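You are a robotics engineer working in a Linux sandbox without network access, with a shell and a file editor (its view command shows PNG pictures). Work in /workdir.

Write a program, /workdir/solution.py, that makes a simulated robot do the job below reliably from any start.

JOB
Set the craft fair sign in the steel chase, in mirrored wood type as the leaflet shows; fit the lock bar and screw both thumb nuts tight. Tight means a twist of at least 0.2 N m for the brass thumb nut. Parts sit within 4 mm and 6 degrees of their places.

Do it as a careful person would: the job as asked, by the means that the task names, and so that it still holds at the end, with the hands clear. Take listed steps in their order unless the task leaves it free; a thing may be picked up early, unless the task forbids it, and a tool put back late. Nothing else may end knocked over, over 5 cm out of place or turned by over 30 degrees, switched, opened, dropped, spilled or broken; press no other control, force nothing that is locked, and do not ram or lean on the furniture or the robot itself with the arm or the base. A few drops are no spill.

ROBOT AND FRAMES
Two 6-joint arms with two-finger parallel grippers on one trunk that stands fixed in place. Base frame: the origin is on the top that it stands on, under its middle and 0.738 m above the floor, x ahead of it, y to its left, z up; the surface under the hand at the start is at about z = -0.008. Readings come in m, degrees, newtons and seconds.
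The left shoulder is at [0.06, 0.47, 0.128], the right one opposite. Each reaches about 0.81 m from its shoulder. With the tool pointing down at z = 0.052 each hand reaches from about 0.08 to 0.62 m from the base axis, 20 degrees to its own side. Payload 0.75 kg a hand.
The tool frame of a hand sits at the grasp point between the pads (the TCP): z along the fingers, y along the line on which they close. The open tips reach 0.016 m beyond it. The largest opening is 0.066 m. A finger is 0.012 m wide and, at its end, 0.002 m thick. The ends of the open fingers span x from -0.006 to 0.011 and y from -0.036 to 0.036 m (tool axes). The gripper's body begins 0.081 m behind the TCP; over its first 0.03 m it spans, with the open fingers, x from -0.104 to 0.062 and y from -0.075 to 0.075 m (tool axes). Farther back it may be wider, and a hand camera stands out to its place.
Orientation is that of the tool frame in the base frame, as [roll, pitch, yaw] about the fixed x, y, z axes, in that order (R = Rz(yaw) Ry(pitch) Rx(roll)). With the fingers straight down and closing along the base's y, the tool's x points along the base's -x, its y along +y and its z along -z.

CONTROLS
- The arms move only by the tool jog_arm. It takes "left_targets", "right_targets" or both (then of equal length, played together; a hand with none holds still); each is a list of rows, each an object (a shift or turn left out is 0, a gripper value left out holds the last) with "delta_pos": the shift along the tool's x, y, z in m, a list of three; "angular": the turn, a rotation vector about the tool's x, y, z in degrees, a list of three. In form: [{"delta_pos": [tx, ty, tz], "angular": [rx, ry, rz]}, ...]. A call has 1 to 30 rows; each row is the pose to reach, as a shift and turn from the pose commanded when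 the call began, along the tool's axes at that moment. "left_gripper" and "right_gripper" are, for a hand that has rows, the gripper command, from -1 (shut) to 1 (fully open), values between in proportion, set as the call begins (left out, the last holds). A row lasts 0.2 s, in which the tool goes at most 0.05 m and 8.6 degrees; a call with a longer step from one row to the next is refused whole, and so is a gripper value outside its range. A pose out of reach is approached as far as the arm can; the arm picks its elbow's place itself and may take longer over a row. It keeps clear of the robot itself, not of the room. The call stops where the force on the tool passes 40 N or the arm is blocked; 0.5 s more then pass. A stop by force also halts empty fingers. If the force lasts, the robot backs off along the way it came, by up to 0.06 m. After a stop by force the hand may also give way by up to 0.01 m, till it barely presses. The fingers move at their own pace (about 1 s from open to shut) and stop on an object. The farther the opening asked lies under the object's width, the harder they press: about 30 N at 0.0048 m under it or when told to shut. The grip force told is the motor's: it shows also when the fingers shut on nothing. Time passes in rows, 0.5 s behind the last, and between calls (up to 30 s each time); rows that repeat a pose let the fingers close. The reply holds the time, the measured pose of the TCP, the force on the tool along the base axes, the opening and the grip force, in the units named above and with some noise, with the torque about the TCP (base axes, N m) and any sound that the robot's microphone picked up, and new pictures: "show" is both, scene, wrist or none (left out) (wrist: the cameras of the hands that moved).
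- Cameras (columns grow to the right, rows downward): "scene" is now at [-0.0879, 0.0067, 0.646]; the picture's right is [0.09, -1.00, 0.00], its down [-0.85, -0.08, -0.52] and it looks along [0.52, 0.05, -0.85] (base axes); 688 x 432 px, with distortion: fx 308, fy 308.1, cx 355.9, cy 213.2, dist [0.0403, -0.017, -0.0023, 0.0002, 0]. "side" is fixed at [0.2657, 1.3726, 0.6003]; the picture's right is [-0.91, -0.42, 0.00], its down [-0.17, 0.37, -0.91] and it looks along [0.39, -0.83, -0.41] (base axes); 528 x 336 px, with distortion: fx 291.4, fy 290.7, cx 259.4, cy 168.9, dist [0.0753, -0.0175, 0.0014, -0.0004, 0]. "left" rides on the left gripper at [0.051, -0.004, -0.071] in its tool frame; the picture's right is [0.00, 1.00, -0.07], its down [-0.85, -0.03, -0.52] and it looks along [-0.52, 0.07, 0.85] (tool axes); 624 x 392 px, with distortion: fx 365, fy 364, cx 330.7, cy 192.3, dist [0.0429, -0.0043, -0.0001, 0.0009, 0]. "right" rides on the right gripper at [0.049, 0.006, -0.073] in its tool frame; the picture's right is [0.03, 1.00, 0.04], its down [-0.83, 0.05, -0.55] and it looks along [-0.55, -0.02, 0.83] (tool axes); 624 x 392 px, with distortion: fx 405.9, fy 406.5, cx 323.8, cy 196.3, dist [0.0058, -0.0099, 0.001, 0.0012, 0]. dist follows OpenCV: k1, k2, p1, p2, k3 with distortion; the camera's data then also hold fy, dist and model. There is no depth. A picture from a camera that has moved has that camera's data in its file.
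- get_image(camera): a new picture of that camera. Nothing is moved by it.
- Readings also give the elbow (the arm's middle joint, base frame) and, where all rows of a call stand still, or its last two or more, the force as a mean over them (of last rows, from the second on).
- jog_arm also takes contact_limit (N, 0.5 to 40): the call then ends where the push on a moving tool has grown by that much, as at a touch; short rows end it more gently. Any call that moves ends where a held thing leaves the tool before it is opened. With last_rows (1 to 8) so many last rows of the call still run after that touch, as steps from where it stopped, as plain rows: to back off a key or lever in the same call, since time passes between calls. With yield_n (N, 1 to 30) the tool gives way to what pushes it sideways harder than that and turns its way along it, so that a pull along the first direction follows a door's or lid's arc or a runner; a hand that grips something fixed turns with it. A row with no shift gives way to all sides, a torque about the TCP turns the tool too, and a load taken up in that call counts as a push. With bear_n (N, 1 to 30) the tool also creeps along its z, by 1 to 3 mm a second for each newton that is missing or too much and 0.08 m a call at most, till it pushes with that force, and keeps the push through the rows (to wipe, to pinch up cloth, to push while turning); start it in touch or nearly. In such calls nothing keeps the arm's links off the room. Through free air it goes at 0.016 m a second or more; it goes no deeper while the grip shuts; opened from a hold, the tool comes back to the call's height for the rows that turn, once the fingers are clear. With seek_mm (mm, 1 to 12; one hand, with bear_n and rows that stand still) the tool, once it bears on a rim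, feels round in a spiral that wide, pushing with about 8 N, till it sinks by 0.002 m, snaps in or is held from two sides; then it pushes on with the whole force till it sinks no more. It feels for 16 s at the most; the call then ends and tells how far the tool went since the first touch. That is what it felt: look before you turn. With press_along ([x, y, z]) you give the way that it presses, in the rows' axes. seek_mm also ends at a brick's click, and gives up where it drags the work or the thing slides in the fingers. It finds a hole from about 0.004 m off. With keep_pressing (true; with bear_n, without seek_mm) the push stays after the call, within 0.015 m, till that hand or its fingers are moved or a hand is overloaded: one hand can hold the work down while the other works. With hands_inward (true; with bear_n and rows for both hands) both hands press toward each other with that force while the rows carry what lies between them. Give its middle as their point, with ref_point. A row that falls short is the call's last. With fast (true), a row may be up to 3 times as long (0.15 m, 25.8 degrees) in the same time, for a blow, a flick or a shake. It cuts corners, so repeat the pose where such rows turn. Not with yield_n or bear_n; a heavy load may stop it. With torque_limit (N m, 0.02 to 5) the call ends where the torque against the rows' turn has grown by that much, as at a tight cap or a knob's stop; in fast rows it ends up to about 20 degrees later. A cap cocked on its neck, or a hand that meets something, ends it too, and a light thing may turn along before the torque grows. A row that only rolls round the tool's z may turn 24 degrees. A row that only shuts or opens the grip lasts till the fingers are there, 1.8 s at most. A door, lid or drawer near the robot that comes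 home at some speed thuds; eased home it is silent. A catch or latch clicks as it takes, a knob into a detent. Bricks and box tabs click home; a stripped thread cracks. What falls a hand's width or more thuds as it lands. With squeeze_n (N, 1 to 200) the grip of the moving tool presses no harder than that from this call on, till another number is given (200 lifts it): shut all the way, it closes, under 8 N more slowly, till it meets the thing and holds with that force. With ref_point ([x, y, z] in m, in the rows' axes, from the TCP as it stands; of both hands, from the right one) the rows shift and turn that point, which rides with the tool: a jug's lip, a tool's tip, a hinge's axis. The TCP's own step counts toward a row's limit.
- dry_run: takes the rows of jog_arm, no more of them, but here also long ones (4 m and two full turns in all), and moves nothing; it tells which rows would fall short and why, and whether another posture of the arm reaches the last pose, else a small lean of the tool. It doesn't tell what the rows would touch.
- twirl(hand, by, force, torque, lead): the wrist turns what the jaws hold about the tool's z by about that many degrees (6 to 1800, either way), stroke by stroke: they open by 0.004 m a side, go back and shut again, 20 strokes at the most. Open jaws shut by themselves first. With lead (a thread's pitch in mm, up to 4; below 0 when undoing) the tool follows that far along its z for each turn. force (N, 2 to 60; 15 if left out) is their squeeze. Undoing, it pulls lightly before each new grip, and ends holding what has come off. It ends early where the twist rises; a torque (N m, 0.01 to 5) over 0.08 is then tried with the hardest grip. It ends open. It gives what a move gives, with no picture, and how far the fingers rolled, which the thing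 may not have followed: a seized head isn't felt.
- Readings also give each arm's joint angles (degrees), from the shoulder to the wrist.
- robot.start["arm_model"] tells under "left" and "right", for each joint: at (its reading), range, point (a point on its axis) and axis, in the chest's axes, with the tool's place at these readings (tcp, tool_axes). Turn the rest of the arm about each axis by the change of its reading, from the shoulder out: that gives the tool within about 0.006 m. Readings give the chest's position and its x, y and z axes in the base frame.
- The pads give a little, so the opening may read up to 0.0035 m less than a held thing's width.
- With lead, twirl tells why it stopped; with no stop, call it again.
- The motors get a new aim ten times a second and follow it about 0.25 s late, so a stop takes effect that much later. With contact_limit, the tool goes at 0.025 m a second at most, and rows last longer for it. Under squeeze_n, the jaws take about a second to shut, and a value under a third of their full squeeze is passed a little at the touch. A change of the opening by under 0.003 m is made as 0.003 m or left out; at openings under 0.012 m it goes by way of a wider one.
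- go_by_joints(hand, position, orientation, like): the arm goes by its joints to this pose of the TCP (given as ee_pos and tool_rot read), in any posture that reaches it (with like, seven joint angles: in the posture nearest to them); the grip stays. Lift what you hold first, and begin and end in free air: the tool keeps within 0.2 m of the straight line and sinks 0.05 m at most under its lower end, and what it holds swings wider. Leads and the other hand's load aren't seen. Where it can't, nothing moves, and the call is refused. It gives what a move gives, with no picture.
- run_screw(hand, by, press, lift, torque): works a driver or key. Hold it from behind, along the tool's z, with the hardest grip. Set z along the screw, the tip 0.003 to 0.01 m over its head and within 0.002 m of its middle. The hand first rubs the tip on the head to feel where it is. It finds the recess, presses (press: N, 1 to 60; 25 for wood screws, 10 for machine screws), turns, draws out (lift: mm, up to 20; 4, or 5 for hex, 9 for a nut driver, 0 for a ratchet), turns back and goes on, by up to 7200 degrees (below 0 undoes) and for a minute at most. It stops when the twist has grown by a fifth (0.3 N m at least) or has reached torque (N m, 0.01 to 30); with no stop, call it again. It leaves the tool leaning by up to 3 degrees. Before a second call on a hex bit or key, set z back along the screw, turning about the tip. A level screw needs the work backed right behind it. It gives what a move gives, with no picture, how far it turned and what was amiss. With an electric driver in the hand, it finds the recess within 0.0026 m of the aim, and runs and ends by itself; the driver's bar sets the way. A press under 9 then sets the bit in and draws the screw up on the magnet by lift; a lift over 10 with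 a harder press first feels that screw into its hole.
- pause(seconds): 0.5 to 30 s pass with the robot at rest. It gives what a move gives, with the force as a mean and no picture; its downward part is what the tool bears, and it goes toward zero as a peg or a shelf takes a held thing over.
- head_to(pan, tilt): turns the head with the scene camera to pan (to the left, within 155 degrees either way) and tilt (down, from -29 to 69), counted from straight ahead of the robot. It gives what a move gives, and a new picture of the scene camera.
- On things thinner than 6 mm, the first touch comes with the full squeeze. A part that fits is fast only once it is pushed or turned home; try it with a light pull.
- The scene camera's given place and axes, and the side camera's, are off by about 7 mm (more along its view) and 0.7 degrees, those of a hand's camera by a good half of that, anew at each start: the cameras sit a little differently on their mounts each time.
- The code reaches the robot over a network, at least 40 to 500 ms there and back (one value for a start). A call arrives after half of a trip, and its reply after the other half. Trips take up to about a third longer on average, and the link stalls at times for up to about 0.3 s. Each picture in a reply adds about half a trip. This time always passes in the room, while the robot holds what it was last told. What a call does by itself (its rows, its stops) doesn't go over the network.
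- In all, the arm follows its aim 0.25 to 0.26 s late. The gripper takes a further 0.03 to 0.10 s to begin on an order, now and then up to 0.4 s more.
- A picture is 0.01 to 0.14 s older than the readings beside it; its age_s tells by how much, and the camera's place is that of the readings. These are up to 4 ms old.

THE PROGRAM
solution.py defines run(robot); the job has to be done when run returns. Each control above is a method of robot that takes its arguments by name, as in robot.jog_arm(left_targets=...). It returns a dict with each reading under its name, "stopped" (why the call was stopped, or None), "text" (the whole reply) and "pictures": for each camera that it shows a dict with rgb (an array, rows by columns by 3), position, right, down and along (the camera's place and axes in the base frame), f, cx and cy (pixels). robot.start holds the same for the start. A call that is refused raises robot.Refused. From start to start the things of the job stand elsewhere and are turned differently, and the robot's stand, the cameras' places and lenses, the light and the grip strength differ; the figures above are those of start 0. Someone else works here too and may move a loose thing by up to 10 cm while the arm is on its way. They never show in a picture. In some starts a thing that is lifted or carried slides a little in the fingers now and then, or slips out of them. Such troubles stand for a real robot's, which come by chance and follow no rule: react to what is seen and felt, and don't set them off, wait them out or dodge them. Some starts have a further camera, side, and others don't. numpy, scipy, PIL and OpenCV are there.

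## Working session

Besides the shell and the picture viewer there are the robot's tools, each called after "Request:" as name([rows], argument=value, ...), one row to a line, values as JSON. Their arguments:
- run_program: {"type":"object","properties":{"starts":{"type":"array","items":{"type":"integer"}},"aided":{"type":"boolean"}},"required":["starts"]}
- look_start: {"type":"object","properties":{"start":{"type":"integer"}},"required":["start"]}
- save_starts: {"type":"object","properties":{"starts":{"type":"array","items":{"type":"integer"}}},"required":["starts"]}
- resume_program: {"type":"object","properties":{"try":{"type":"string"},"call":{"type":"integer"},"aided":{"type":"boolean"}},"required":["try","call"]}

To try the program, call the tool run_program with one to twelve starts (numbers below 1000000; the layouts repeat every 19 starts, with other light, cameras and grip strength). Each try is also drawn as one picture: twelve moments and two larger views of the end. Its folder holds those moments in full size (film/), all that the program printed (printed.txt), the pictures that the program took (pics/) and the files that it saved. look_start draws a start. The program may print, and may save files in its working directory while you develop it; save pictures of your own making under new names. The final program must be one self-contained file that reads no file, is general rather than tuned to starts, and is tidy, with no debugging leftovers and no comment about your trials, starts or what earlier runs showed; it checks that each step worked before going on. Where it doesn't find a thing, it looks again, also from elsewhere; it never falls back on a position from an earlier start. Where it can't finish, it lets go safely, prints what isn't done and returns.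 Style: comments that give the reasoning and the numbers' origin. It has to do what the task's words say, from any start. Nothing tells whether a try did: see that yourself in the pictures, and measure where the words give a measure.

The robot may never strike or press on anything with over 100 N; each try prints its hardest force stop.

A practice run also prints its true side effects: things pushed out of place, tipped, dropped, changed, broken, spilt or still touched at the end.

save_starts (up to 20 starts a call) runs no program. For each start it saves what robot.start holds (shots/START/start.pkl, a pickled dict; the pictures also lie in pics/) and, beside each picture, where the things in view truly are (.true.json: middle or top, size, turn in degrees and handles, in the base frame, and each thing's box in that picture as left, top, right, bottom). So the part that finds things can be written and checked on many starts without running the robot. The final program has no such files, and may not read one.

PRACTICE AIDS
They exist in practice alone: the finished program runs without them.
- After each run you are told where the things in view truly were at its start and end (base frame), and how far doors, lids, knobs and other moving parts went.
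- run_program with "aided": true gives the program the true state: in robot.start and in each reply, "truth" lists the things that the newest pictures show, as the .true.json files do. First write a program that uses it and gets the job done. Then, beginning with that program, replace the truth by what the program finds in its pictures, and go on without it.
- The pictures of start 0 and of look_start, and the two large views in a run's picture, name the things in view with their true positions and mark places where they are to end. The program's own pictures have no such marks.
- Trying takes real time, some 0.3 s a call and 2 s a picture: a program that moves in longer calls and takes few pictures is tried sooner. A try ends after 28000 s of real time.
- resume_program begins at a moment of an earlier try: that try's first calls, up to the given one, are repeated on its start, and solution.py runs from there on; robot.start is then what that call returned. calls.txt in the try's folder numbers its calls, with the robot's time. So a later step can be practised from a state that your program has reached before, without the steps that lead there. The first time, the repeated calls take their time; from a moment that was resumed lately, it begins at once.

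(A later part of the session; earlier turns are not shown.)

View /workdir/v/m.png

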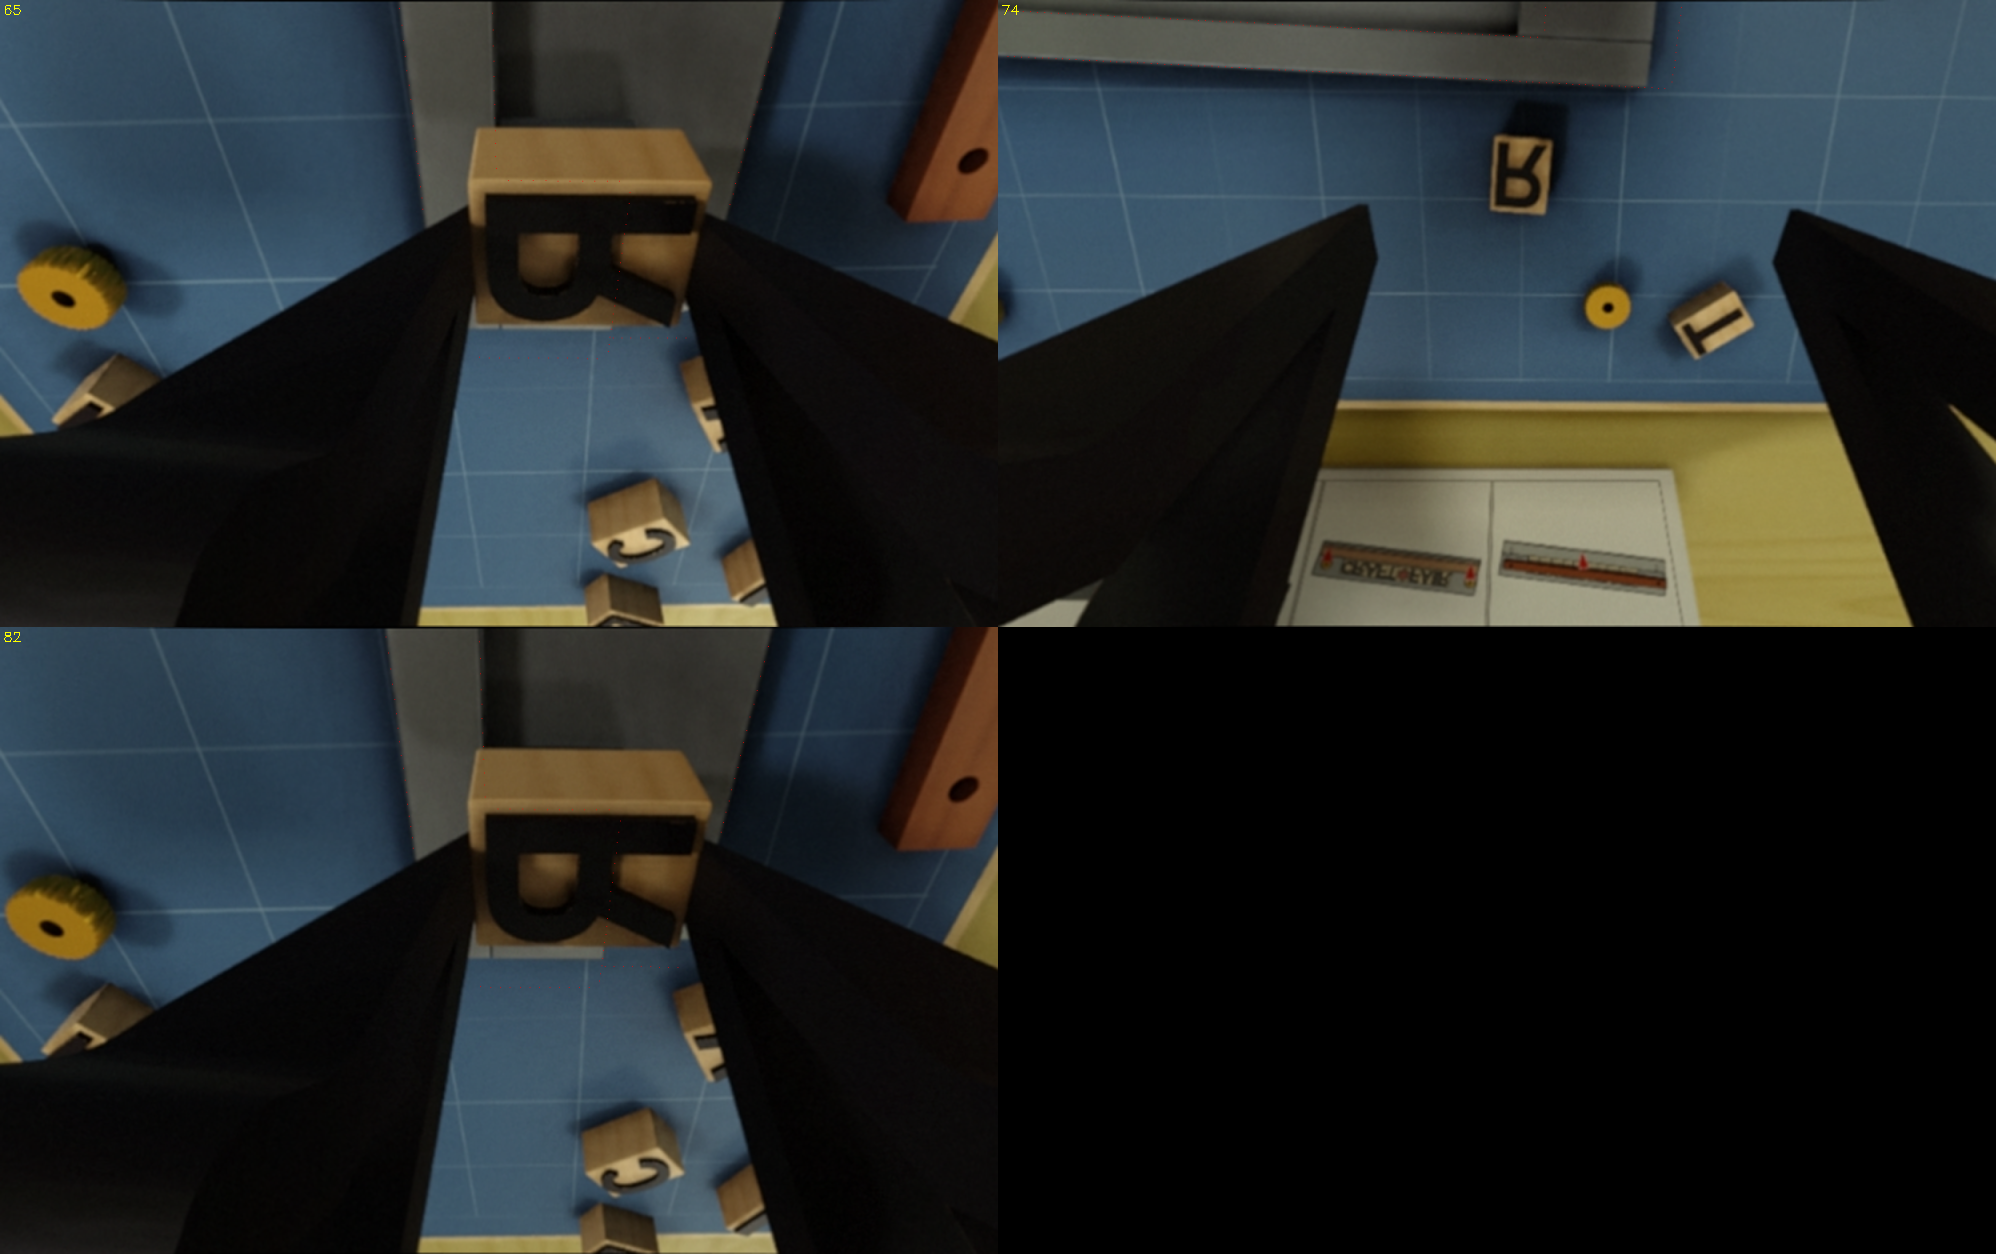

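```bash
cd /workdir && cat src/50* src/55*
```

```text
# ------------------------------------------------------------------------------------------------
# The parts
# ------------------------------------------------------------------------------------------------

# The line as the leaflet shows it, from left to right with the rail at the top. Type reads
# backward, so it prints CRAFT * FAIR. The leaflet's steps (FAIR, flower, CRAFT) run the same way.
LINE = "RIAF*TFARC"

# All sizes below are measured in close pictures. A set is larger or smaller by some percent as a
# whole; that scale is measured on the chase.
BLOCK_LENGTH, BLOCK_WOOD, BLOCK_TOP = 34, 19.5, 22
BLOCK_WIDTHS = {"R": 26.5, "I": 13.15, "A": 28.3, "F": 20.85, "*": 31.2, "T": 22.7, "C": 24.6}
# In the chase's frame x points to the rail and y to the start of the line.
CHASE_HALF = (39.65, 181.3)
PLATE_TOP, RAIL_TOP, RAIL_FACE, END_BLOCK_FACE, SLOT_END = 8.7, 18.3, 21.4, -10.9, 122.85
STUD_X, STUD_Y, STUD_TOP, STUD_RADIUS = -24.35, 162.5, 31.15, 3
BAR_HALF, BAR_TOP, BAR_HOLE = (10.42, 179.45), 11.3, 3.3
# The nut's width is over the ridges of its knurl; its radius is that of the mean outline. It stands
# on a plain boss.
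NUT_WIDTH, NUT_RADIUS, NUT_TOP, NUT_HOLE, BOSS_RADIUS, BOSS_TOP = 23.3, 11.25, 15, 3.08, 7.7, 4.5


def arc(middle, radii, first, last):
    return [(middle + radii[0] * np.cos(a), radii[1] * np.sin(a)) for a in np.radians(np.linspace(first, last, 17))]


def petals():
    petal = ((-30, 8.4), (-19, 11.1), (-12, 12.7), (-5, 13.7), (5, 13.7), (12, 12.7), (19, 11.1))
    return [(-r * np.sin((a + k) * DEGREE), r * np.cos((a + k) * DEGREE)) for k in range(0, 360, 60) for a, r in petal]


# The raised, mirrored signs, y toward the letter's top: rims run anticlockwise, holes clockwise.
GLYPHS = {
    "R": [[(11.2, 14.5), (-2, 14.5), (-5.2, 14), (-7.9, 12.3), (-9.7, 9.4), (-10.1, 5.2), (-9.5, 2.2), (-7.9, -0.3),
           (-4.8, -2.7), (-11.1, -14.5), (-5.6, -14.5), (0.1, -3.4), (6.3, -3.4), (6.3, -14.5), (11.2, -14.5)],
          [(-4, 9), (-1.4, 10), (6.3, 10), (6.3, 1.2), (-2, 1.2), (-4.4, 2.8), (-5.1, 6.1)]],
    "I": [[(3.65, 14.5), (-3.65, 14.5), (-3.65, -14.5), (3.65, -14.5)]],
    "A": [[(3, 14.5), (-3, 14.5), (-12.1, -14.5), (-7.1, -14.5), (-4.9, -7), (4.9, -7), (7.1, -14.5), (12.1, -14.5)],
          [(0, 9.7), (3.7, -2.5), (-3.7, -2.5)]],
    "F": [[(8.3, 14.5), (-8.3, 14.5), (-8.3, 10), (3.8, 10), (3.8, 0.8), (-7.9, 0.8), (-7.9, -3.7), (3.8, -3.7),
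           (3.8, -14.5), (8.3, -14.5)]],
    "*": [petals()],
    "T": [[(9.3, 14.5), (-9.3, 14.5), (-9.3, 10), (-2.3, 10), (-2.3, -14.5), (2.3, -14.5), (2.3, 10), (9.3, 10)]],
    "C": [arc(-0.65, (11.1, 14.8), -152.6, 152.6) + arc(-0.65, (6.7, 10.3), 150, -150)],
}


def box_lines(low, high, eye):
    """The edges of a box that belong to a face turned to the eye."""
    bounds = np.array([low, high], float)
    facing = np.array([eye < bounds[0], eye > bounds[1]])
    lines = []
    for one, other in ((1, 2), (2, 0), (0, 1)):
        for i, j in itertools.product((0, 1), repeat=2):
            if facing[i, one] or facing[j, other]:
                line = bounds.copy()
                line[:, one], line[:, other] = bounds[i, one], bounds[j, other]
                lines.append(line)
    return lines


def join_outlines(plain, dark=()):
    """Points, tangents, and whether it is dark to their left, of both kinds of sampled outlines."""
    points, tangents = (np.vstack(column) for column in zip(*plain, *dark))
    return points, tangents, np.arange(len(points)) >= sum(len(piece[0]) for piece in plain)


class Block:
    """Like the other shapes, it has its origin in the middle of its underside.

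    Grips are the lines along which the fingers may close, each with the width there. Let go at a
    lean of up to rights_itself degrees, a part falls flat: that is well short of its tipping point.
    """

    def __init__(self, sign):
        self.sign, self.width = sign, BLOCK_WIDTHS[sign]
        self.name = "flower" if sign == "*" else f"letter {sign}"
        self.ways = (0, 180) if sign in "I*" else (0,)
        self.high = np.array([self.width / 2, BLOCK_LENGTH / 2, BLOCK_WOOD])
        self.low = self.high * (-1, -1, 0)
        self.boxes = [(self.low, self.high + (BLOCK_TOP - BLOCK_WOOD) * Z)]
        self.grips = (Y, BLOCK_LENGTH), (X, self.width)
        self.rights_itself = np.arctan2(self.width, BLOCK_TOP) / DEGREE - 10
        loops = [np.c_[loop, np.zeros(len(loop))] for loop in GLYPHS[sign]]
        sides = [(loop[k - 1], loop[k]) for loop in loops for k in range(len(loop))]
        self.rim, self.tangents = sample_lines(sides, 1.2)
        self.print = np.zeros((400, 400), np.uint8)
        cv2.fillPoly(self.print, [(10 * loop[:, :2] + 200).round().astype(np.int32) for loop in loops], 1)

    def inked(self, points):
        cells = np.clip(10 * points[..., :2] + 200.5, 0, 399).astype(int)
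        return self.print[cells[..., 1], cells[..., 0]]

    def outline(self, eye):
        # The sign's walls are dark too: where one faces the eye, the wood begins at its foot.
        wall = (np.cross(self.tangents, Z) * (eye - self.rim)).sum(axis=1) > 0
        sign = self.rim + np.outer(np.where(wall, BLOCK_WOOD, BLOCK_TOP), Z), self.tangents
        legible = unit(eye - BLOCK_TOP * Z)[2] > 0.35
        return join_outlines([sample_lines(box_lines(self.low, self.high, eye), 2.5)], [sign] * int(legible))


class Chase:
    name = "chase"
    boxes = [np.array(box) for box in (
        ((-CHASE_HALF[0], -CHASE_HALF[1], 0), (*CHASE_HALF, PLATE_TOP)),
        ((RAIL_FACE, -CHASE_HALF[1], 0), (*CHASE_HALF, RAIL_TOP)),
        ((END_BLOCK_FACE, SLOT_END, 0), (*CHASE_HALF, RAIL_TOP)),
        ((END_BLOCK_FACE, -CHASE_HALF[1], 0), (CHASE_HALF[0], -SLOT_END, RAIL_TOP)),
        *(((STUD_X - STUD_RADIUS, y - STUD_RADIUS, 0), (STUD_X + STUD_RADIUS, y + STUD_RADIUS, STUD_TOP))
          for y in (STUD_Y, -STUD_Y)))]

    @staticmethod
    def outline(eye):
        x, y = CHASE_HALF
        top = [(x, 0), (x, y), (END_BLOCK_FACE, y), (END_BLOCK_FACE, SLOT_END), (RAIL_FACE, SLOT_END), (RAIL_FACE, 0)]
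        plate = [(-x, 0), (-x, y), (END_BLOCK_FACE, y)]
        half = np.array([((*a, z), (*b, z)) for path, z in ((top, RAIL_TOP), (plate, PLATE_TOP))
                         for a, b in zip(path, path[1:])])
        return join_outlines([sample_lines([*half, *(half * (1, -1, 1))], 3)])


class Bar:
    """The bar, with its origin so far along it from its middle."""

    name = "lock bar"
    grips = (X, 2 * BAR_HALF[0]), (Z, BAR_TOP)
    rights_itself = 52

    def __init__(self, origin):
        self.low = np.array([-BAR_HALF[0], -BAR_HALF[1] - origin, 0])
        self.high = np.array([BAR_HALF[0], BAR_HALF[1] - origin, BAR_TOP])
        self.boxes = [(self.low, self.high)]
        self.holes = STUD_Y - origin, -STUD_Y - origin

    def outline(self, eye):
        mouths = [np.array([0, y, BAR_TOP * (eye[2] > 0)]) for y in self.holes]
        holes = [sample_circle(mouth, BAR_HOLE, 24) for mouth in mouths if abs(unit(eye - mouth)[2]) > 0.4]
        return join_outlines([sample_lines(box_lines(self.low, self.high, eye), 3)], holes)


class Nut:
    name = "thumb nut"
    boxes = [np.array([(-NUT_RADIUS, -NUT_RADIUS, 0), (NUT_RADIUS, NUT_RADIUS, NUT_TOP)])]
    grips = [(turn(Z, yaw)[:3, 0], NUT_WIDTH) for yaw in range(0, 180, 30)]
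    rights_itself = 22

    @staticmethod
    def outline(eye):
        steep = unit(eye - NUT_TOP / 2 * Z)[2]
        top, bottom = (sample_circle(z * Z, NUT_RADIUS, 40) for z in (NUT_TOP, BOSS_TOP))
        holes = [sample_circle(NUT_TOP * (steep > 0) * Z, NUT_HOLE, 20)] * int(abs(steep) > 0.5)
        if steep > 0.5:
            return join_outlines([top], holes)

        def half(circle, side):
            return tuple(column[side * circle[0][:, :2] @ eye[:2] > 0] for column in circle)

        # Otherwise little but its silhouette stands out.
        aside = NUT_RADIUS * unit(np.cross(Z, eye))
        flanks = [(side + BOSS_TOP * Z, side + NUT_TOP * Z) for side in (aside, -aside)]
        rims = [half(top, 1 if steep < 0 else -1),
                half(sample_circle(0 * Z, BOSS_RADIUS, 28), -1 if -0.5 < steep < 0 else 1),
                half(bottom, -1 if steep < -0.5 else 1)]
        return join_outlines([sample_lines(flanks, 1.2 + 5 * steep**2), *rims], holes)


BLOCKS = {sign: Block(sign) for sign in GLYPHS}
CHASE, BAR, BAR_END, NUT = Chase(), Bar(0), Bar(STUD_Y), Nut()


@dataclass(eq=False)
class Part:
    """A shape at a pose. Support is the share of its outline that the pictures bore out.

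    Of an unread block only the wood has been seen, and on which side its sign is. Of a packed one
    only the sign counts, as its neighbours hide its edges.
    """

    shape: object
    pose: np.ndarray
    scale: float
    support: float = 0
    unread: bool = False
    packed: bool = False

    def point(self, nominal):
        return carry(self.pose, self.scale * np.array(nominal))

    @property
    def middle(self):
        return self.point(np.mean(self.shape.boxes[0], axis=0))

    @property
    def face(self):
        """The middle of its top."""
        return self.point(self.shape.boxes[0][1] * Z)

    def body(self, spacing=1000):
        """Points that fill its main box; just the corners if no spacing is given."""
        return self.point(lattice(*self.shape.boxes[0], spacing))

    @property
    def lean(self):
        return angle(self.pose[:3, 2], Z)

    def legible(self, view):
        return isinstance(self.shape, Block) and not self.unread and unit(view.eye - self.face) @ self.pose[:3, 2] > 0.6

    def showing(self, views):
        return [view for view in views
                if view.shows(self.body(10)).mean() > 0.7 and unit(view.eye - self.middle)[2] > 0.3]

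    def distance(self, points):
        local = carry(inverse(self.pose), points)
        distances = [box_distance(local, self.scale * low, self.scale * high) for low, high in self.shape.boxes]
        return np.min(distances, axis=0)

    def outline(self, view):
        """The part of its outline that lies in the free part of a picture."""
        points, tangents, rising = self.shape.outline(carry(inverse(self.pose), view.eye) / self.scale)
        shown = view.shows(self.point(points)) & ~np.where(rising, self.unread, self.packed)
        return self.point(points[shown]), tangents[shown] @ self.pose[:3, :3].T, rising[shown]


# How far a part may be from its first guess: along and about (degrees) its own axes, and in scale.
LYING = (10, 10, 0, 0, 0, 10, 0)
ON_SIDE = (0, 10, 10, 10, 0, 0, 0)
ON_END = (10, 0, 10, 0, 10, 0, 0)
UPRIGHT = (10, 10, 5, 0, 0, 10, 0)
STEADY = (4, 4, 4, 4, 4, 4, 0)
LOOSE = (10, 10, 10, 15, 15, 15, 0)
ON_STUD = (0.4, 0.4, 4, 1, 1, 0.2, 0)
RESIZED = (10, 10, 0, 0, 0, 10, 0.05)


def fit(part, views, freedom=LYING, reaches=(3, 2, 1, 0.7)):
    """The part moved till its outline lies on the pictures' edges, sought within reaches (mm)."""
    guess, part = part, replace(part, support=0)
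    axes = np.eye(7)
    axes[:6, :6] = np.kron(np.eye(2), part.pose[:3, :3])
    spread = np.maximum(freedom, 1e-5) * np.repeat([1, DEGREE, 1], (3, 3, 1))
    stiffness = axes / spread**2 @ axes.T
    for reach in reaches:
        rows = []
        for view in views:
            points, tangents, rising = part.outline(view)
            if len(points) < 12:
                continue
            within = max(2, round(reach * view.focal[0] / np.median(norm(points - view.eye, axis=1))))
            pixels, normals, weights = view.edges(points, tangents, rising, within)
            errors, slopes = view.pulls(points, pixels, normals)
            levers = points - part.pose[:3, 3]
            slopes = np.c_[slopes, np.cross(levers, slopes), (levers * slopes).sum(axis=1)]
            rows.append(np.c_[weights, errors / within, slopes / within])
        if not rows:
            return replace(guess, support=0)
        rows = np.vstack(rows)
        weights, errors, slopes = rows[:, 0], rows[:, 1], rows[:, 2:]
        drift = np.r_[gap(guess.pose, part.pose), part.scale - guess.scale]
        step, _ = robust_step(errors, slopes, weights, 0.2, stiffness, drift)
        support = np.mean(weights * np.exp(-((errors - slopes @ step) / 0.5) ** 2))
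        part = replace(part, pose=nudge(part.pose, step), scale=part.scale + step[6], support=support)
    return part


def best(parts):
    return max(parts, key=lambda part: part.support, default=None)


def distinct(parts, distance, merit=lambda part: part.support):
    """The best of each group of parts that lie on one spot."""
    kept = []
    for part in sorted(parts, key=merit, reverse=True):
        if all(norm(part.middle - other.middle) > distance for other in kept):
            kept.append(part)
    return kept
# ------------------------------------------------------------------------------------------------
# Finding the parts
# ------------------------------------------------------------------------------------------------

# The bench as a map of 2 mm cells: the board and a margin as wide as a part may be moved.
CELL = 2
BENCH = np.stack(np.meshgrid(*(np.arange(-half - 130, half + 130, CELL) for half in BOARD), [0.0], indexing="ij"),
                 axis=-1)[:, :, 0]
ON_BOARD = (abs(BENCH[..., :2]) < BLUE_FACE).all(axis=2)


def from_above(view, image, height):
    """An image as a map of the bench at a height, and where it is seen at under 55 degrees."""
    cells = BENCH + height * Z
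    pixels = view.project(cells)
    return pick(image, pixels), (pick(view.free, pixels) > 0) & (unit(view.eye - cells)[..., 2] > 0.57)


def colour_map(views, height, test):
    """The cells of which most views show a tint (green and blue over red) that passes the test."""
    votes = np.zeros(BENCH.shape[:2])
    for view in views:
        tint, seen = from_above(view, view.tint, height)
        votes += seen * np.where(test(tint[..., 0], tint[..., 1]), 1, -0.9)
    return votes > 0


def patches(cells):
    """The connected patches of a map, each as its cells' places, the largest first."""
    count, labels = cv2.connectedComponents(cv2.morphologyEx(cells.astype(np.uint8), cv2.MORPH_OPEN, disc(3)))
    return sorted((BENCH[labels == label] for label in range(1, count)), key=len, reverse=True)


def long_pose(patch):
    """The middle of a long patch with y along it, to the left, and its length."""
    corners = cv2.boxPoints(cv2.minAreaRect(patch[:, :2].astype(np.float32)))
    along = max(corners[1] - corners[0], corners[2] - corners[1], key=norm)
    along = along * np.copysign(1, along[1])
    return shift(*corners.mean(axis=0), 0) @ turn(Z, np.arctan2(-along[0], along[1]) / DEGREE), norm(along)


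def ground(point):
    return 0 if (abs(point[:2]) < BOARD).all() else TABLE


def find_chase(views):
    """The chase. With type in it, only its rail and end blocks show as steel, 14 mm off its middle."""
    steel = colour_map(views, 13, lambda green, blue: (blue > -0.22) & (blue < BLUE) & (abs(green) < 0.15))
< truncated lines 325-377 >
...s += [(turn(Z, yaw) @ turn(Y, 90), ON_SIDE) for yaw in range(0, 360, 30)]
    found = []
    for spot, height, (lie, freedom) in itertools.product(brass_spots(view), (0, 18, 28), lies):
        nut = Part(NUT, lie, scale)
        knurl = nut.point((BOSS_TOP + NUT_TOP) / 2 * Z)
        place = view.hit(view.project(spot), ground(spot) + height + knurl[2] - nut.body()[:, 2].min())
        found.append((fit(replace(nut, pose=moved(lie, place - knurl)), [view], freedom), LOOSE if height else freedom))
    return [(nut, freedom) for nut, freedom in found if nut.support > 0.5]


def find_nuts(views, scale):
    """The nuts that all pictures of their spots bear out."""
    merits = {}
    for nut, freedom in itertools.chain(*(nuts_in(view, scale) for view in views)):
        showing = nut.showing(views)
        nut = fit(nut, showing, freedom)
        # An upright nut's outline is the plainest, so it has to fit better. Most likely it is on the bench.
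        merit = nut.support - 0.1 * (nut.lean < 20)
        if merit > (0.52 if len(showing) > 1 else 0.65):
            merits[nut] = merit + 0.08 * (freedom != LOOSE)
    return distinct(merits, 20, merits.get)


class GlyphBank:
    """Small pictures of each sign at each turn and slant, as seen along the line of sight."""

    SIZE, STEP, SLIDE = 30, 1.5, 6

    def __init__(self):
        slants = [(0, 0), *((30, a) for a in range(0, 180, 45)), *((48, a) for a in range(0, 180, 30))]
        fine = self._plane(3 * self.SIZE, self.STEP / 3)
        self.entries, faces, prints = [], [], []
        for shape, (slant, way) in itertools.product(BLOCKS.values(), slants):
            for yaw in range(0, 360 // len(shape.ways), 15):
                axes = (turn(Z, way) @ turn(X, slant) @ turn(Z, yaw - way))[:3, :3]
                points = fine @ np.linalg.inv(axes[:2, :2]).T
                self.entries.append((shape, axes))
                faces.append(self._shrunk((abs(points) < shape.high[:2]).all(axis=2)) > 0.7)
                prints.append(-self._shrunk(shape.inked(points)))
        self.faces = np.array(faces, np.float32)
        self.areas = self.faces.sum(axis=1)
        prints = self.faces * (prints - ((self.faces * prints).sum(axis=1) / self.areas)[:, None])
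        self.prints = unit(prints).astype(np.float32)

    @staticmethod
    def _plane(count, step):
        return np.stack(np.meshgrid(*2 * [step * (np.arange(count) - (count - 1) / 2)]), axis=-1)

    @staticmethod
    def _shrunk(image):
        return cv2.GaussianBlur(image.astype(np.float32), (0, 0), 1.6)[1::3, 1::3].ravel()

    def guesses(self, view, spot, scale):
        """The blocks whose sign best correlates with the picture round a spot."""
        toward = unit(view.eye - spot)
        right = unit(np.cross(toward, view.camera[:3, 1]))
        sight = np.c_[right, np.cross(toward, right), toward]
        plane = spot + self._plane(3 * (self.SIZE + 2 * self.SLIDE), scale * self.STEP / 3) @ sight[:, :2].T
        # In green the red flower is as dark as the ink.
        patch = cv2.blur(pick(view.rgb, view.project(plane))[..., 1], (3, 3))[1::3, 1::3]
        windows = np.lib.stride_tricks.sliding_window_view(patch - patch.mean(), (self.SIZE, self.SIZE))
        windows = windows.reshape(-1, self.SIZE**2)
        spread = windows**2 @ self.faces.T - (windows @ self.faces.T) ** 2 / self.areas
        match = windows @ self.prints.T / np.sqrt(np.maximum(spread, 0) + 25 * self.areas)
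        slides = self._plane(2 * self.SLIDE + 1, scale * self.STEP).reshape(-1, 2) @ sight[:, :2].T
        peaks = match.max(axis=0)
        tried = []
        for index in np.argsort(-peaks)[:40]:
            shape, axes = self.entries[index]
            if peaks[index] < max(0.6, peaks.max() - 0.12) or shape in tried:
                continue
            tried.append(shape)
            face = spot + slides[match[:, index].argmax()]
            # Most blocks lie level; if not, a slant toward the camera and one away from it look alike.
            up, mirror = unit(np.cross(Z, np.cross(sight @ axes[:, 1], toward))), np.diag([1, 1, -1])
            level = frame(np.c_[np.cross(up, Z), up, Z], view.hit(view.project(face), ground(face) + scale * 21))
            for pose, freedom in ((level, UPRIGHT), (frame(sight @ axes, face), LOOSE),
                                  (frame(sight @ mirror @ axes @ mirror, face), LOOSE)):
                # The flower repeats every 60 degrees, but its block does not.
                for yaw in (0, 60, 120) if shape.sign == "*" else (0,):
                    guess = Part(shape, pose @ shift(0, 0, -scale * 21) @ turn(Z, yaw), scale)
                    yield fit(guess, [view], freedom, (5, 3, 2))


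@functools.cache
def glyph_bank():
    return GlyphBank()


def likeness(block, view):
    """The correlation of the picture with the ink and the wood that the block would show."""
    shape = block.shape
    eye = carry(inverse(block.pose), view.eye) / block.scale - BLOCK_TOP * Z
    if unit(eye)[2] < 0.35:
        return 0
    face = lattice(shape.high * (-1, -1, 1) + (1, 1, 0), shape.high - (1, 1, 0), 1.2)
    wall = eye / eye[2] * (BLOCK_TOP - BLOCK_WOOD)
    ink = np.mean([np.max([shape.inked(face + near + k * wall) for k in (0, 0.5, 1)], axis=0)
                   for near in 0.6 * np.array([X, Y, -X, -Y])], axis=0)
    shown = view.shows(block.point(face))
    if shown.mean() < 0.7:
        return 0
    red, green, blue = view.at(view.rgb, block.point(face[shown])).T
    wood = ink[shown] < 0.5
    # The wood is warm in colour and some three times as bright as the ink.
    if wood.all() or not wood.any() or blue[wood].mean() > 0.85 * red[wood].mean():
        return 0
    if green[wood].mean() < 1.35 * green[~wood].mean():
        return 0
    # Shade on the wood and gloss on the ink are cut off.
    green = np.log(np.clip(green, np.median(green[~wood]), np.median(green[wood])) + 5)
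    return -np.cov(ink[shown], green)[0, 1] / np.sqrt(ink[shown].var() * (green.var() + 0.002))


def levelled(part, view):
    """The part refitted as lying level, if it nearly does so on the table, the board or the chase.

    The bar may do so on its edge; a picture then tells little of its height.
    """
    on_edge = part.shape is BAR and part.lean > 45
    up = part.pose[:3, 0] * np.sign(part.pose[2, 0]) if on_edge else part.pose[:3, 2]
    rise = np.ptp(part.body() @ up)
    top = part.middle + up * rise / 2 if on_edge else part.face
    height = ground(top) if on_edge else min(TABLE, 0, part.scale * PLATE_TOP, key=lambda z: abs(z + rise - top[2]))
    off = 0 if on_edge else abs(height + rise - top[2])
    if angle(up, Z) > 12 or off > 6:
        return part
    pose = shift(*view.hit(view.project(top), height + rise)) @ aligned(np.eye(4), up, Z) @ shift(*-top) @ part.pose
    level = fit(replace(part, pose=pose), [view], ON_SIDE if on_edge else LYING, (2, 1, 0.7))
    # Nothing here is thin enough to prop a part up by a mm or two, so that much is the fit's error.
    nearly = angle(up, Z) < 5 and off < 3
    return level if level.support > part.support - (0.25 if nearly else 0.06) else part


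def block_at(view, spot, scale):
    """The block whose sign the picture shows round a spot, if any."""
    found = [fit(guess, [view], LOOSE, (2, 1, 0.7)) for guess in glyph_bank().guesses(view, spot, scale)]
    scores = [likeness(block, view) for block in found]
    # Any dark strip looks somewhat like an I, so that letter has to match better.
    ranks = {block: score + block.support - block.lean / 1000 for block, score in zip(found, scores)
             if min(score - 0.84, block.support - 0.58) > 0.08 * (block.shape.sign == "I")}
    return max(ranks, key=ranks.get, default=None)


def seen_again(part, view):
    """The part measured anew in a close picture; None if it isn't within about a centimetre."""
    legible, found = part.legible(view), []
    for offset in (0 * X, *np.vstack([4 * np.eye(3), -4 * np.eye(3), 8 * np.eye(3), -8 * np.eye(3)])):
        guess = replace(part, pose=part.pose @ shift(*offset))
        guess = fit(fit(guess, [view], STEADY, (4, 3)), [view], LOOSE if legible else STEADY, (2, 1.5, 1, 0.7))
        # In the hand's shadow a sign matches less well, which a good outline makes up for.
        if guess.support > 0.6 and (not legible or likeness(guess, view) + guess.support > 1.25):
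            found.append(guess)
            if guess.support > 0.78:
                break
    return best(found)


def seen_in_line(block, view):
    """A block measured anew as standing on the chase's plate, if it does."""
    pose = aligned(block.pose, block.pose[:3, 2], Z)
    pose[2, 3] = block.scale * PLATE_TOP
    found = best(fit(replace(block, pose=pose @ shift(along, 0, 0), packed=True), [view]) for along in (0, 3, -3))
    return found if found.support > 0.65 and likeness(found, view) > 0.85 else None


def seen_on_stud(nut, top, view):
    """A nut measured anew as sitting on a stud, if it does. That tells its height far better."""
    guesses = (replace(nut, pose=shift(*top) @ shift(0, 0, -depth)) for depth in (4, 8, 11))
    found = best(fit(guess, [view], ON_STUD) for guess in guesses)
    return found if found.support > 0.55 else None


def blocks_in(view, scale):
    """The blocks whose sign a picture shows.

    They are sought where there is much ink: strokes up to 12 mm wide that lack the warm colour of
    what is on both sides of them, or a spot that is redder than all round it.
    """
    warmth = np.maximum(cv2.blur(view.rgb[..., 0] - view.rgb[..., 2], (2, 2)), 0)
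    around = cv2.morphologyEx(warmth, cv2.MORPH_CLOSE, disc(2 * round(6 * view.focal[0] / view.eye[2]) + 3))
    strokes = (around > 15) & (warmth < 0.35 * around) & (view.tint[..., 1] < BLUE + 0.1)
    layers, seen = from_above(view, np.dstack([strokes, view.tint]), 16)
    red = (cv2.morphologyEx(layers[..., 1], cv2.MORPH_BLACKHAT, disc(17)) > 0.3) & (layers[..., 1] < -0.5)
    ink = cv2.GaussianBlur((layers[..., 0] + 0.5 * red) * seen, (0, 0), 4.5)
    peaks = (ink == cv2.dilate(ink, disc(11))) & (ink > 0.055)
    found = [block_at(view, spot + 16 * Z, scale) for spot in BENCH[peaks & seen]]
    return [levelled(block, view) for block in distinct(filter(None, found), 10)]


def readings(block, views):
    """The block's likeness in each view that has its whole sign in plain sight."""
    return [likeness(block, view) for view in views
            if block.legible(view) and view.shows(block.point(block.shape.rim + BLOCK_WOOD * Z)).mean() > 0.9]


def find_blocks(views, scale):
    """The blocks that one picture shows and the others bear out."""
    merits = {}
    for block in itertools.chain(*(blocks_in(view, scale) for view in views)):
        showing = block.showing(views)
        block = fit(block, showing, LOOSE if block.lean > 1 else LYING)
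        merit = sum(score - 0.35 for score in readings(block, showing))
        if merit > 0.45 and block.support > 0.5 and -4 < block.body()[:, 2].min() - TABLE < 50:
            merits[block] = merit + 0.2 * (block.lean < 1)
    return distinct(merits, 14, merits.get)


def oblongs(views, size):
    """The level poses at which the bench best shows the rim of a box's top, with how well it does."""
    ground_map = np.where((abs(BENCH[..., :2]) < BOARD).all(axis=2, keepdims=True), 0, TABLE)
    slopes, count = 0, 0.5
    for view in views:
        # In the mean of the views only those edges stay sharp that are truly at this height.
        light, seen = from_above(view, np.log(cv2.GaussianBlur(view.rgb, (0, 0), 1.2) + 10), ground_map + size[2])
        seen = cv2.erode(seen.astype(np.uint8), disc(3))[..., None]
        slopes, count = slopes + seen * np.array(np.gradient(light, axis=(0, 1))), count + seen
    slopes = (slopes / count).astype(np.float32)
    yaws, scores = range(0, 180, 12), []
    for yaw in yaws:
        axes, sides = turn(Z, yaw)[:2, :2], []
        cells = lattice((-24, -24), (24, 24), CELL).reshape(25, 25, 2) @ axes
        for across, along in ((0, 1), (1, 0)):
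            step, drift = (norm(np.tensordot(axes[:, k], slopes, 1), axis=2) for k in (across, along))
            edge = np.clip((step - drift) / 0.1, 0, 1).astype(np.float32)
            for side in (0.5, -0.5):
                line = np.maximum(CELL - abs(cells[..., across] - side * size[across]), 0)
                line *= abs(cells[..., along]) < size[along] / 2 - CELL
                sides.append(cv2.filter2D(edge, -1, line / line.sum()))
        scores.append(np.prod(np.add(sides, 0.15), axis=0))
    score = np.max(scores, axis=0)
    peaks = (score == cv2.dilate(score, disc(9))) & (score > 0.08)
    return [(value, shift(*spot[:2], ground(spot)) @ turn(Z, yaws[index]))
            for value, spot, index in zip(score[peaks], BENCH[peaks], np.argmax(scores, axis=0)[peaks])]


def inkiness(block, views):
    """Over 0 if the views show ink where the block has its sign, under 0 if they show bare wood."""
    face = block.point(lattice(block.shape.high * (-0.7, -0.7, 1.05), block.shape.high * (0.7, 0.7, 1.05), 2))
    votes = []
    for view in views:
        wood = view.at(view.rgb, block.middle * (1, 1, 0) + block.body()[:, 2].max() * Z)[0]
        red, green, blue = view.at(view.rgb, face).T + 4
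        # Shade darkens the wood but keeps it warm; black ink is grey, and red ink has little green.
        ink = (green < 0.4 * wood[1]) & ((blue > 0.7 * red) | (green < 0.4 * red))
        votes.append(max(0, unit(view.eye - block.face) @ block.pose[:3, 2]) * (ink.mean() - 0.2))
    return sum(votes)


def find_unread(views, shape, scale, vacant):
    """A block that lies on a side, an end or its face, on one of the spots that vacant allows."""
    found = []
    for lie, freedom in ((turn(Y, 90), ON_SIDE), (turn(X, 90), ON_END), (turn(X, 180), LYING)):
        size = scale * abs(lie[:3, :3]) @ (shape.high - shape.low)
        size[2] = scale * abs(lie[2, :3]) @ (shape.width, BLOCK_LENGTH, BLOCK_TOP)
        poses = [pose for _, pose in sorted(oblongs(views, size), key=lambda peak: -peak[0]) if vacant(pose[:3, 3])]
        for pose in poses[:4]:
            wood_middle = pose @ shift(0, 0, size[2] - scale * abs(lie[2, :3]) @ (shape.high - shape.low) / 2)
            for way in (0, 180):
                guess = wood_middle @ turn(Z, way) @ lie @ shift(0, 0, -scale * BLOCK_WOOD / 2)
                block = Part(shape, guess, scale, unread=True)
                showing = block.showing(views)
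                if len(showing) > 1:
                    block = fit(block, showing, freedom)
                    if block.support > 0.45: note('  unread', block.middle.round(), block.pose[:3, 2], block.support, inkiness(block, showing), len(showing))  #DEV
                    if block.support > 0.55:
                        found.append((block.support + 0.05 * np.tanh(3 * inkiness(block, showing)), block))
    return max(found, key=lambda entry: entry[0], default=(0, None))[1]
```

```bash
cd /workdir && sed -n 42,105p src/55*; cat src/70* src/90*; head -20 runs/039_start38000/notes.txt
```

```text
def ground(point):
    return 0 if (abs(point[:2]) < BOARD).all() else TABLE


def find_chase(views):
    """The chase. With type in it, only its rail and end blocks show as steel, 14 mm off its middle."""
    steel = colour_map(views, 13, lambda green, blue: (blue > -0.22) & (blue < BLUE) & (abs(green) < 0.15))
    found = []
    for narrowest in (11, 5):
        broad = cv2.morphologyEx((steel & ON_BOARD).astype(np.uint8), cv2.MORPH_OPEN, disc(narrowest))
        for patch in patches(broad)[:1]:
            pose, length = long_pose(patch)
            scale = np.clip(length / (2 * CHASE_HALF[1]), 0.95, 1.07)
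            for way, aside in itertools.product((0, 180), (0, -14)):
                guess = Part(CHASE, pose @ turn(Z, way) @ shift(aside, 0, 0), scale)
                found.append(fit(guess, views, RESIZED, (10, 7, 4, 2, 1, 1)))
    return best(part for part in found if part.support > 0.4)


def find_bar(views, scale):
    """The bar, flat or on its edge. It is the reddest wood, but glare can pale a stretch of it."""
    on_edge = shift(-scale * BAR_TOP / 2, 0, scale * BAR_HALF[0]) @ turn(Y, 90)
    found = []
    for limit in (-0.42, -0.35, -0.28):
        red = colour_map(views, 7, lambda green, blue: (green < limit) & (blue < limit))
        for patch in patches(cv2.morphologyEx(red.astype(np.uint8), cv2.MORPH_CLOSE, np.ones((1, 21)))):
            pose, length = long_pose(patch)
            if not 250 < length < 450 or len(patch) * CELL**2 > 45 * length:
                continue
            # The first fit is to the redness alone, where shadows make no edges.
            tinted = [view.showing(400 * np.clip(view.tint[..., [0, 0, 0]] - limit, -0.1, 0.1)) for view in views]
            # One end of the patch or the other is an end of the bar.
            places = [pose @ shift(0, end * (length / 2 - scale * BAR_HALF[1]), ground(pose[:3, 3])) for end in (1, -1)]
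            # A bar that has tipped off the board has its top turned away from it.
            away = turn(Z, 180 * (pose[:3, 0] @ pose[:3, 3] < 0))
            for lie, freedom in ((np.eye(4), LYING), (away @ on_edge, ON_SIDE)):
                rough = [fit(Part(BAR, place @ lie, scale), tinted, freedom, (9, 6, 4, 2)) for place in places]
                found += [fit(part, views, freedom, (2, 1, 1)) for part in rough]
        if found and best(found).support > 0.6:
            break
    return best(part for part in found if part.support > 0.3)


def brass_spots(view):
    """Brass has less blue to its green than any wood; how much less depends on the camera."""
    tint, seen = from_above(view, view.tint, NUT_TOP)
    spots = []
    for limit in (-1.5, -1.2, -0.9, -0.7, -0.5):
        for patch in patches(seen & (tint[..., 1] - tint[..., 0] < limit) & (tint[..., 0] > -0.5)):
            spot = patch.mean(axis=0)
            if 200 < len(patch) * CELL**2 < 1000 and norm(patch - spot, axis=1).max() < 23:
                spots += [spot] * all(norm(spot - other) > 3 for other in spots)
    return [spot + NUT_TOP * Z for spot in spots]


def nuts_in(view, scale):
    """The nuts that a picture may show: on either end or on the rim, on the bench or on the chase."""
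    lies = [(np.eye(4), LYING), (turn(X, 180), LYING)]
    lies += [(turn(Z, yaw) @ turn(Y, 90), ON_SIDE) for yaw in range(0, 360, 30)]
    found = []
    for spot, height, (lie, freedom) in itertools.product(brass_spots(view), (0, 18, 28), lies):
        nut = Part(NUT, lie, scale)
        knurl = nut.point((BOSS_TOP + NUT_TOP) / 2 * Z)
# ------------------------------------------------------------------------------------------------
# Getting about and looking
# ------------------------------------------------------------------------------------------------

# The first looks, in the base frame: a picture from OVERVIEW mm covers about this spacing.
OVERVIEW = 280
SURVEY = {"left": (540, 380, 220, 60), "right": (-110, -280)}
SURVEY_AHEAD = (150, 275, 400)
# The ray, in the camera's axes, on which a thing is well clear of the fingers and the picture's rim.
AIM = unit(np.array([0, -0.24, 1]))


class Shop:
    """The robot at the bench."""

    def __init__(self, robot):
        self.rig, self.bench = Rig(robot), Bench()
        self.arms = self.rig.arms
        self.parked = set()
        # The moves whose part is in the fingers.
        self.held = ()

    @staticmethod
    def parking(arm):
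        """In the base frame: high before its own shoulder, out of the other arm's reach."""
        return shift(300, 420 * arm.side, 250) @ TOOL_DOWN

    @property
    def base(self):
        return self.arms[0].locator.base

    @property
    def last_spot(self):
        """Where the hand that is at work is."""
        return min((arm.pose[:3, 3] for arm in self.arms), key=lambda spot: spot[2])

    def park(self, arm):
        if arm not in self.parked:
            self.move(arm, arm.locator.base @ self.parking(arm))
            self.parked.add(arm)

    def move(self, arm, tool, opening=None):
        """Takes a hand through free air, by the flattest path that has room."""
        arm.regain_command()
        goal, choices = arm.joints_for(tool), []
        for bulge in ((0, 0), (0, 25), (50, 25), (0, 60), (100, 60)):
            path = arm.swing(goal, *bulge)
            poses = (arm.locator.true_pose(arm.linkage.tool(joints)) for joints in path)
            rooms = [self.bench.room(arm, pose, arm.opening) for pose in poses]
            choices.append((min(rooms), path))
            if min(rooms) > min(22, rooms[0] - 2, rooms[-1] - 2):
                break
        self.parked.discard(arm)
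        return arm.follow(max(choices, key=lambda choice: choice[0])[1], opening=opening)

    def travel(self, arm, tool, opening=None):
        """Like move, with the other arm out of the way."""
        for other in self.arms:
            if other is not arm:
                self.park(other)
        return self.move(arm, tool, opening)

    def look_at(self, point, distance=OVERVIEW, arms=None, toward_eye=Z):
        """Brings a camera to where it sees a point from about a direction; gives the arm, if any can."""
        choices = []
        for arm, yaw, pitch in itertools.product(arms or self.arms, range(0, 360, 15), range(-30, 31, 10)):
            tool = turn(Z, yaw) @ TOOL_DOWN @ turn(Y, pitch)
            tool[:3, 3] = point - carry(tool @ arm.locator.mount, distance * AIM)
            joints, camera = arm.rough_joints(tool), tool @ arm.locator.mount
            if joint_room(joints) > 0:
                # Off the wanted direction is bad, and so is a long way or a view off the grid.
                beyond = camera[:3, 3] + camera[:3, 2] * camera[2, 3] / max(0.1, -camera[2, 2])
                cost = max(10, angle(camera[:3, 3] - point, toward_eye)) + abs(joints - arm.joints).max() / 25
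                cost += np.maximum(abs(beyond[:2]) - BOARD + 60, 0).sum() / 8 + 6 * (arm in self.parked)
                choices.append((cost + 5 * abs(np.sin(yaw * DEGREE)), arm, tool))
        for _, arm, tool in sorted(choices, key=lambda choice: choice[0]):
            if self.bench.room(arm, tool, FULL_OPENING) > 20:
                self.travel(arm, tool, FULL_OPENING)
                return arm
        return None

    def look_round(self, part):
        """Pictures of a part from close by: from behind its face, from the side and from before it."""
        before = unit(part.pose[:3, 2] * (1, 1, 0) + 0.01 * X)
        sides = -before, np.cross(Z, before), before
        arms = (self.look_at(part.middle, 200, toward_eye=Z + 0.6 * side) for side in sides)
        return [arm.look() for arm in arms if arm]

    def overview(self, arm):
        """Pictures of an arm's side of the bench. The first ones also calibrate its camera."""
        places = [(x, y, 10) for column, y in enumerate(SURVEY[arm.name]) for x in SURVEY_AHEAD[::(-1) ** column]]
        for aside in (0, 70, -70):
            views = [arm.picture() for place in carry(arm.locator.base, places)
                     if self.look_at(place + aside * Y, arms=[arm])]
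            if arm.locator.calibrate(views):
                return views
        raise Stuck("the work board was not found")

    def survey(self):
        """Parks the hands, looks over the bench and finds the chase and all else that shows."""
        for arm in 2 * self.arms:
            if not arm.in_step:
                arm.command = self.parking(arm)
                arm.regain_command()
                self.parked.add(arm)
        for arm in self.arms:
            if arm.locator.mount is None:
                arm.locator.mount = arm.picture().camera
        views = [view for arm in self.arms for view in self.overview(arm)]
        bench = self.bench
        chase = self.search(find_chase, np.zeros(3), views)
        if not chase:
            raise Stuck("the chase was not found")
        # If the chase has been moved, what was in it has gone along.
        inside = bench.move_chase(chase.pose) if bench.of(CHASE) else [chase]
        bench.parts, bench.misses = list(inside), []
        if not bench.of(BAR):
            bench.parts += filter(None, [find_bar(views, chase.scale)])
        bench.note_small_parts(views, self.base)
        self.search(lambda _: len(bench.blocks) >= len(LINE), np.zeros(3), views)
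        note('survey', bench.scale, ''.join(b.shape.sign for b in bench.blocks), len(bench.of(NUT)), len(bench.of(BAR)))  #DEV

    def search(self, find, around, views=()):
        """Looks at ever more of the bench, outward from a spot, till find gives something for the views."""
        views = list(views)
        cells = BENCH.reshape(-1, 3)
        unseen = (surroundings(cells + 20 * Z, self.base) > 5) & (abs(cells[:, :2]) < BOARD + 100).all(axis=1)
        unseen = unseen.reshape(ON_BOARD.shape)
        fresh = views
        while True:
            for view in fresh:
                unseen &= cv2.erode(from_above(view, view.free, 15)[1].astype(np.uint8), disc(25)) == 0
            found = find(views)
            if found or not unseen.any():
                return found
            spots = BENCH[unseen]
            nearest = spots[norm(spots - around, axis=1).argmin()]
            unseen &= norm(BENCH - nearest, axis=2) > 40
            arm = self.look_at(spots[norm(spots - nearest, axis=1) < 70].mean(axis=0) + 15 * Z)
            fresh = [arm.look()] if arm else []
            views = views + fresh
            note('search', nearest)  #DEV
            if fresh and self.bench.of(CHASE):
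                self.bench.note_small_parts(views[-6:], self.base)
# ------------------------------------------------------------------------------------------------
# The job
# ------------------------------------------------------------------------------------------------


def lock_up(shop, tight):
    """Does all that is still to be done, in the leaflet's order. Tight lists the finished studs."""
    for attempt in itertools.count():
        if bar_fitted(shop.bench):
            break
        if attempt == 7:
            raise Stuck("the lock bar would not go on the studs")
        # A bar that didn't go on may have pushed the type, so that is looked over before each try.
        set_line(shop)
        fit_bar(shop)
        put_away(shop)
    for side in (1, -1):
        if side not in tight and screw_nut(shop, side):
            tight.append(side)
    if len(tight) < 2:
        raise Stuck("a thumb nut would not go on tight")
    if not all(shop.bench.line):
        raise Stuck("a block is not seen in its place behind the lock bar")


def work(shop, tight):
    """What seems impossible may be down to a mistaken look, so it gets two fresh starts."""
    for fresh_starts in (2, 1, 0):
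        try:
            shop.survey()
            return lock_up(shop, tight)
        except Stuck as trouble:
            note('STUCK', trouble)  #DEV
            if not fresh_starts:
                raise trouble
            put_away(shop)


def run(robot):
    shop, tight = Shop(robot), []
    try:
        work(shop, tight)
        print("The sign is set, the lock bar is on and both thumb nuts are tight.")
    except (Stuck, robot.Refused) as trouble:
        bench = shop.bench
        placed, bar = (sum(map(bool, bench.line)), bar_fitted(bench)) if bench.of(CHASE) else (0, False)
        print(f"Not done: {trouble}. {len(LINE) - placed} of {len(LINE)} blocks are not set, "
              f"the lock bar is {'on' if bar else 'not on'}, and {2 - len(tight)} of 2 thumb nuts are not tight.")
    with contextlib.suppress(robot.Refused):
        put_away(shop)
        for arm in shop.arms:
            shop.park(arm)
29 mount [-1.47 -2.14  4.15 -0.2   0.12 -0.3 ] 1.00 0.07
42 mount [ 2.63 -4.63 -4.4  -0.17  0.17  0.47] 1.00 0.07
42 survey 0.99 CAIFTFRA*F 2 1
44 search [-178. -358.    0.]
44 move letter R [-169. -247.   11.] 0 right False [ 37. -74.   0.] tilt 0 0
48   down [ 0.62 -0.04  0.09]
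49   shut -1.0 [ 0.24 -0.45 -0.85] 27.3
52   held [-0.32  0.34 -0.71 -0.8  -0.5  -0.16] 0.89
56   placed True [-1.44  0.89 -0.   -0.   -0.   -0.24]
56 move letter R [ 35. -73.  11.] 0 left True [-39. 147.   9.] tilt 0 0
61   down [ 0.08  0.21 -0.72]
62   shut -1.0 [-0.25  0.59 -0.81] 28.1
65   held [-0.18 -0.27 -0.7   0.92 -0.61  0.28] 0.84
65   chase [ 0.05 -0.    0.02] 0.64 49
67   low [-2.43 -5.2   9.19]
67   PUT AWAY [32.599999999999994]
74 search [ 38. 152.   0.]
74 move letter R [ 36. 149.  11.] 0 left True [-39. 147.   9.] tilt 0 0
78   down [-0.11  0.15  0.42]
79   shut -1.0 [-0.32  0.24  0.22] 27.6
```

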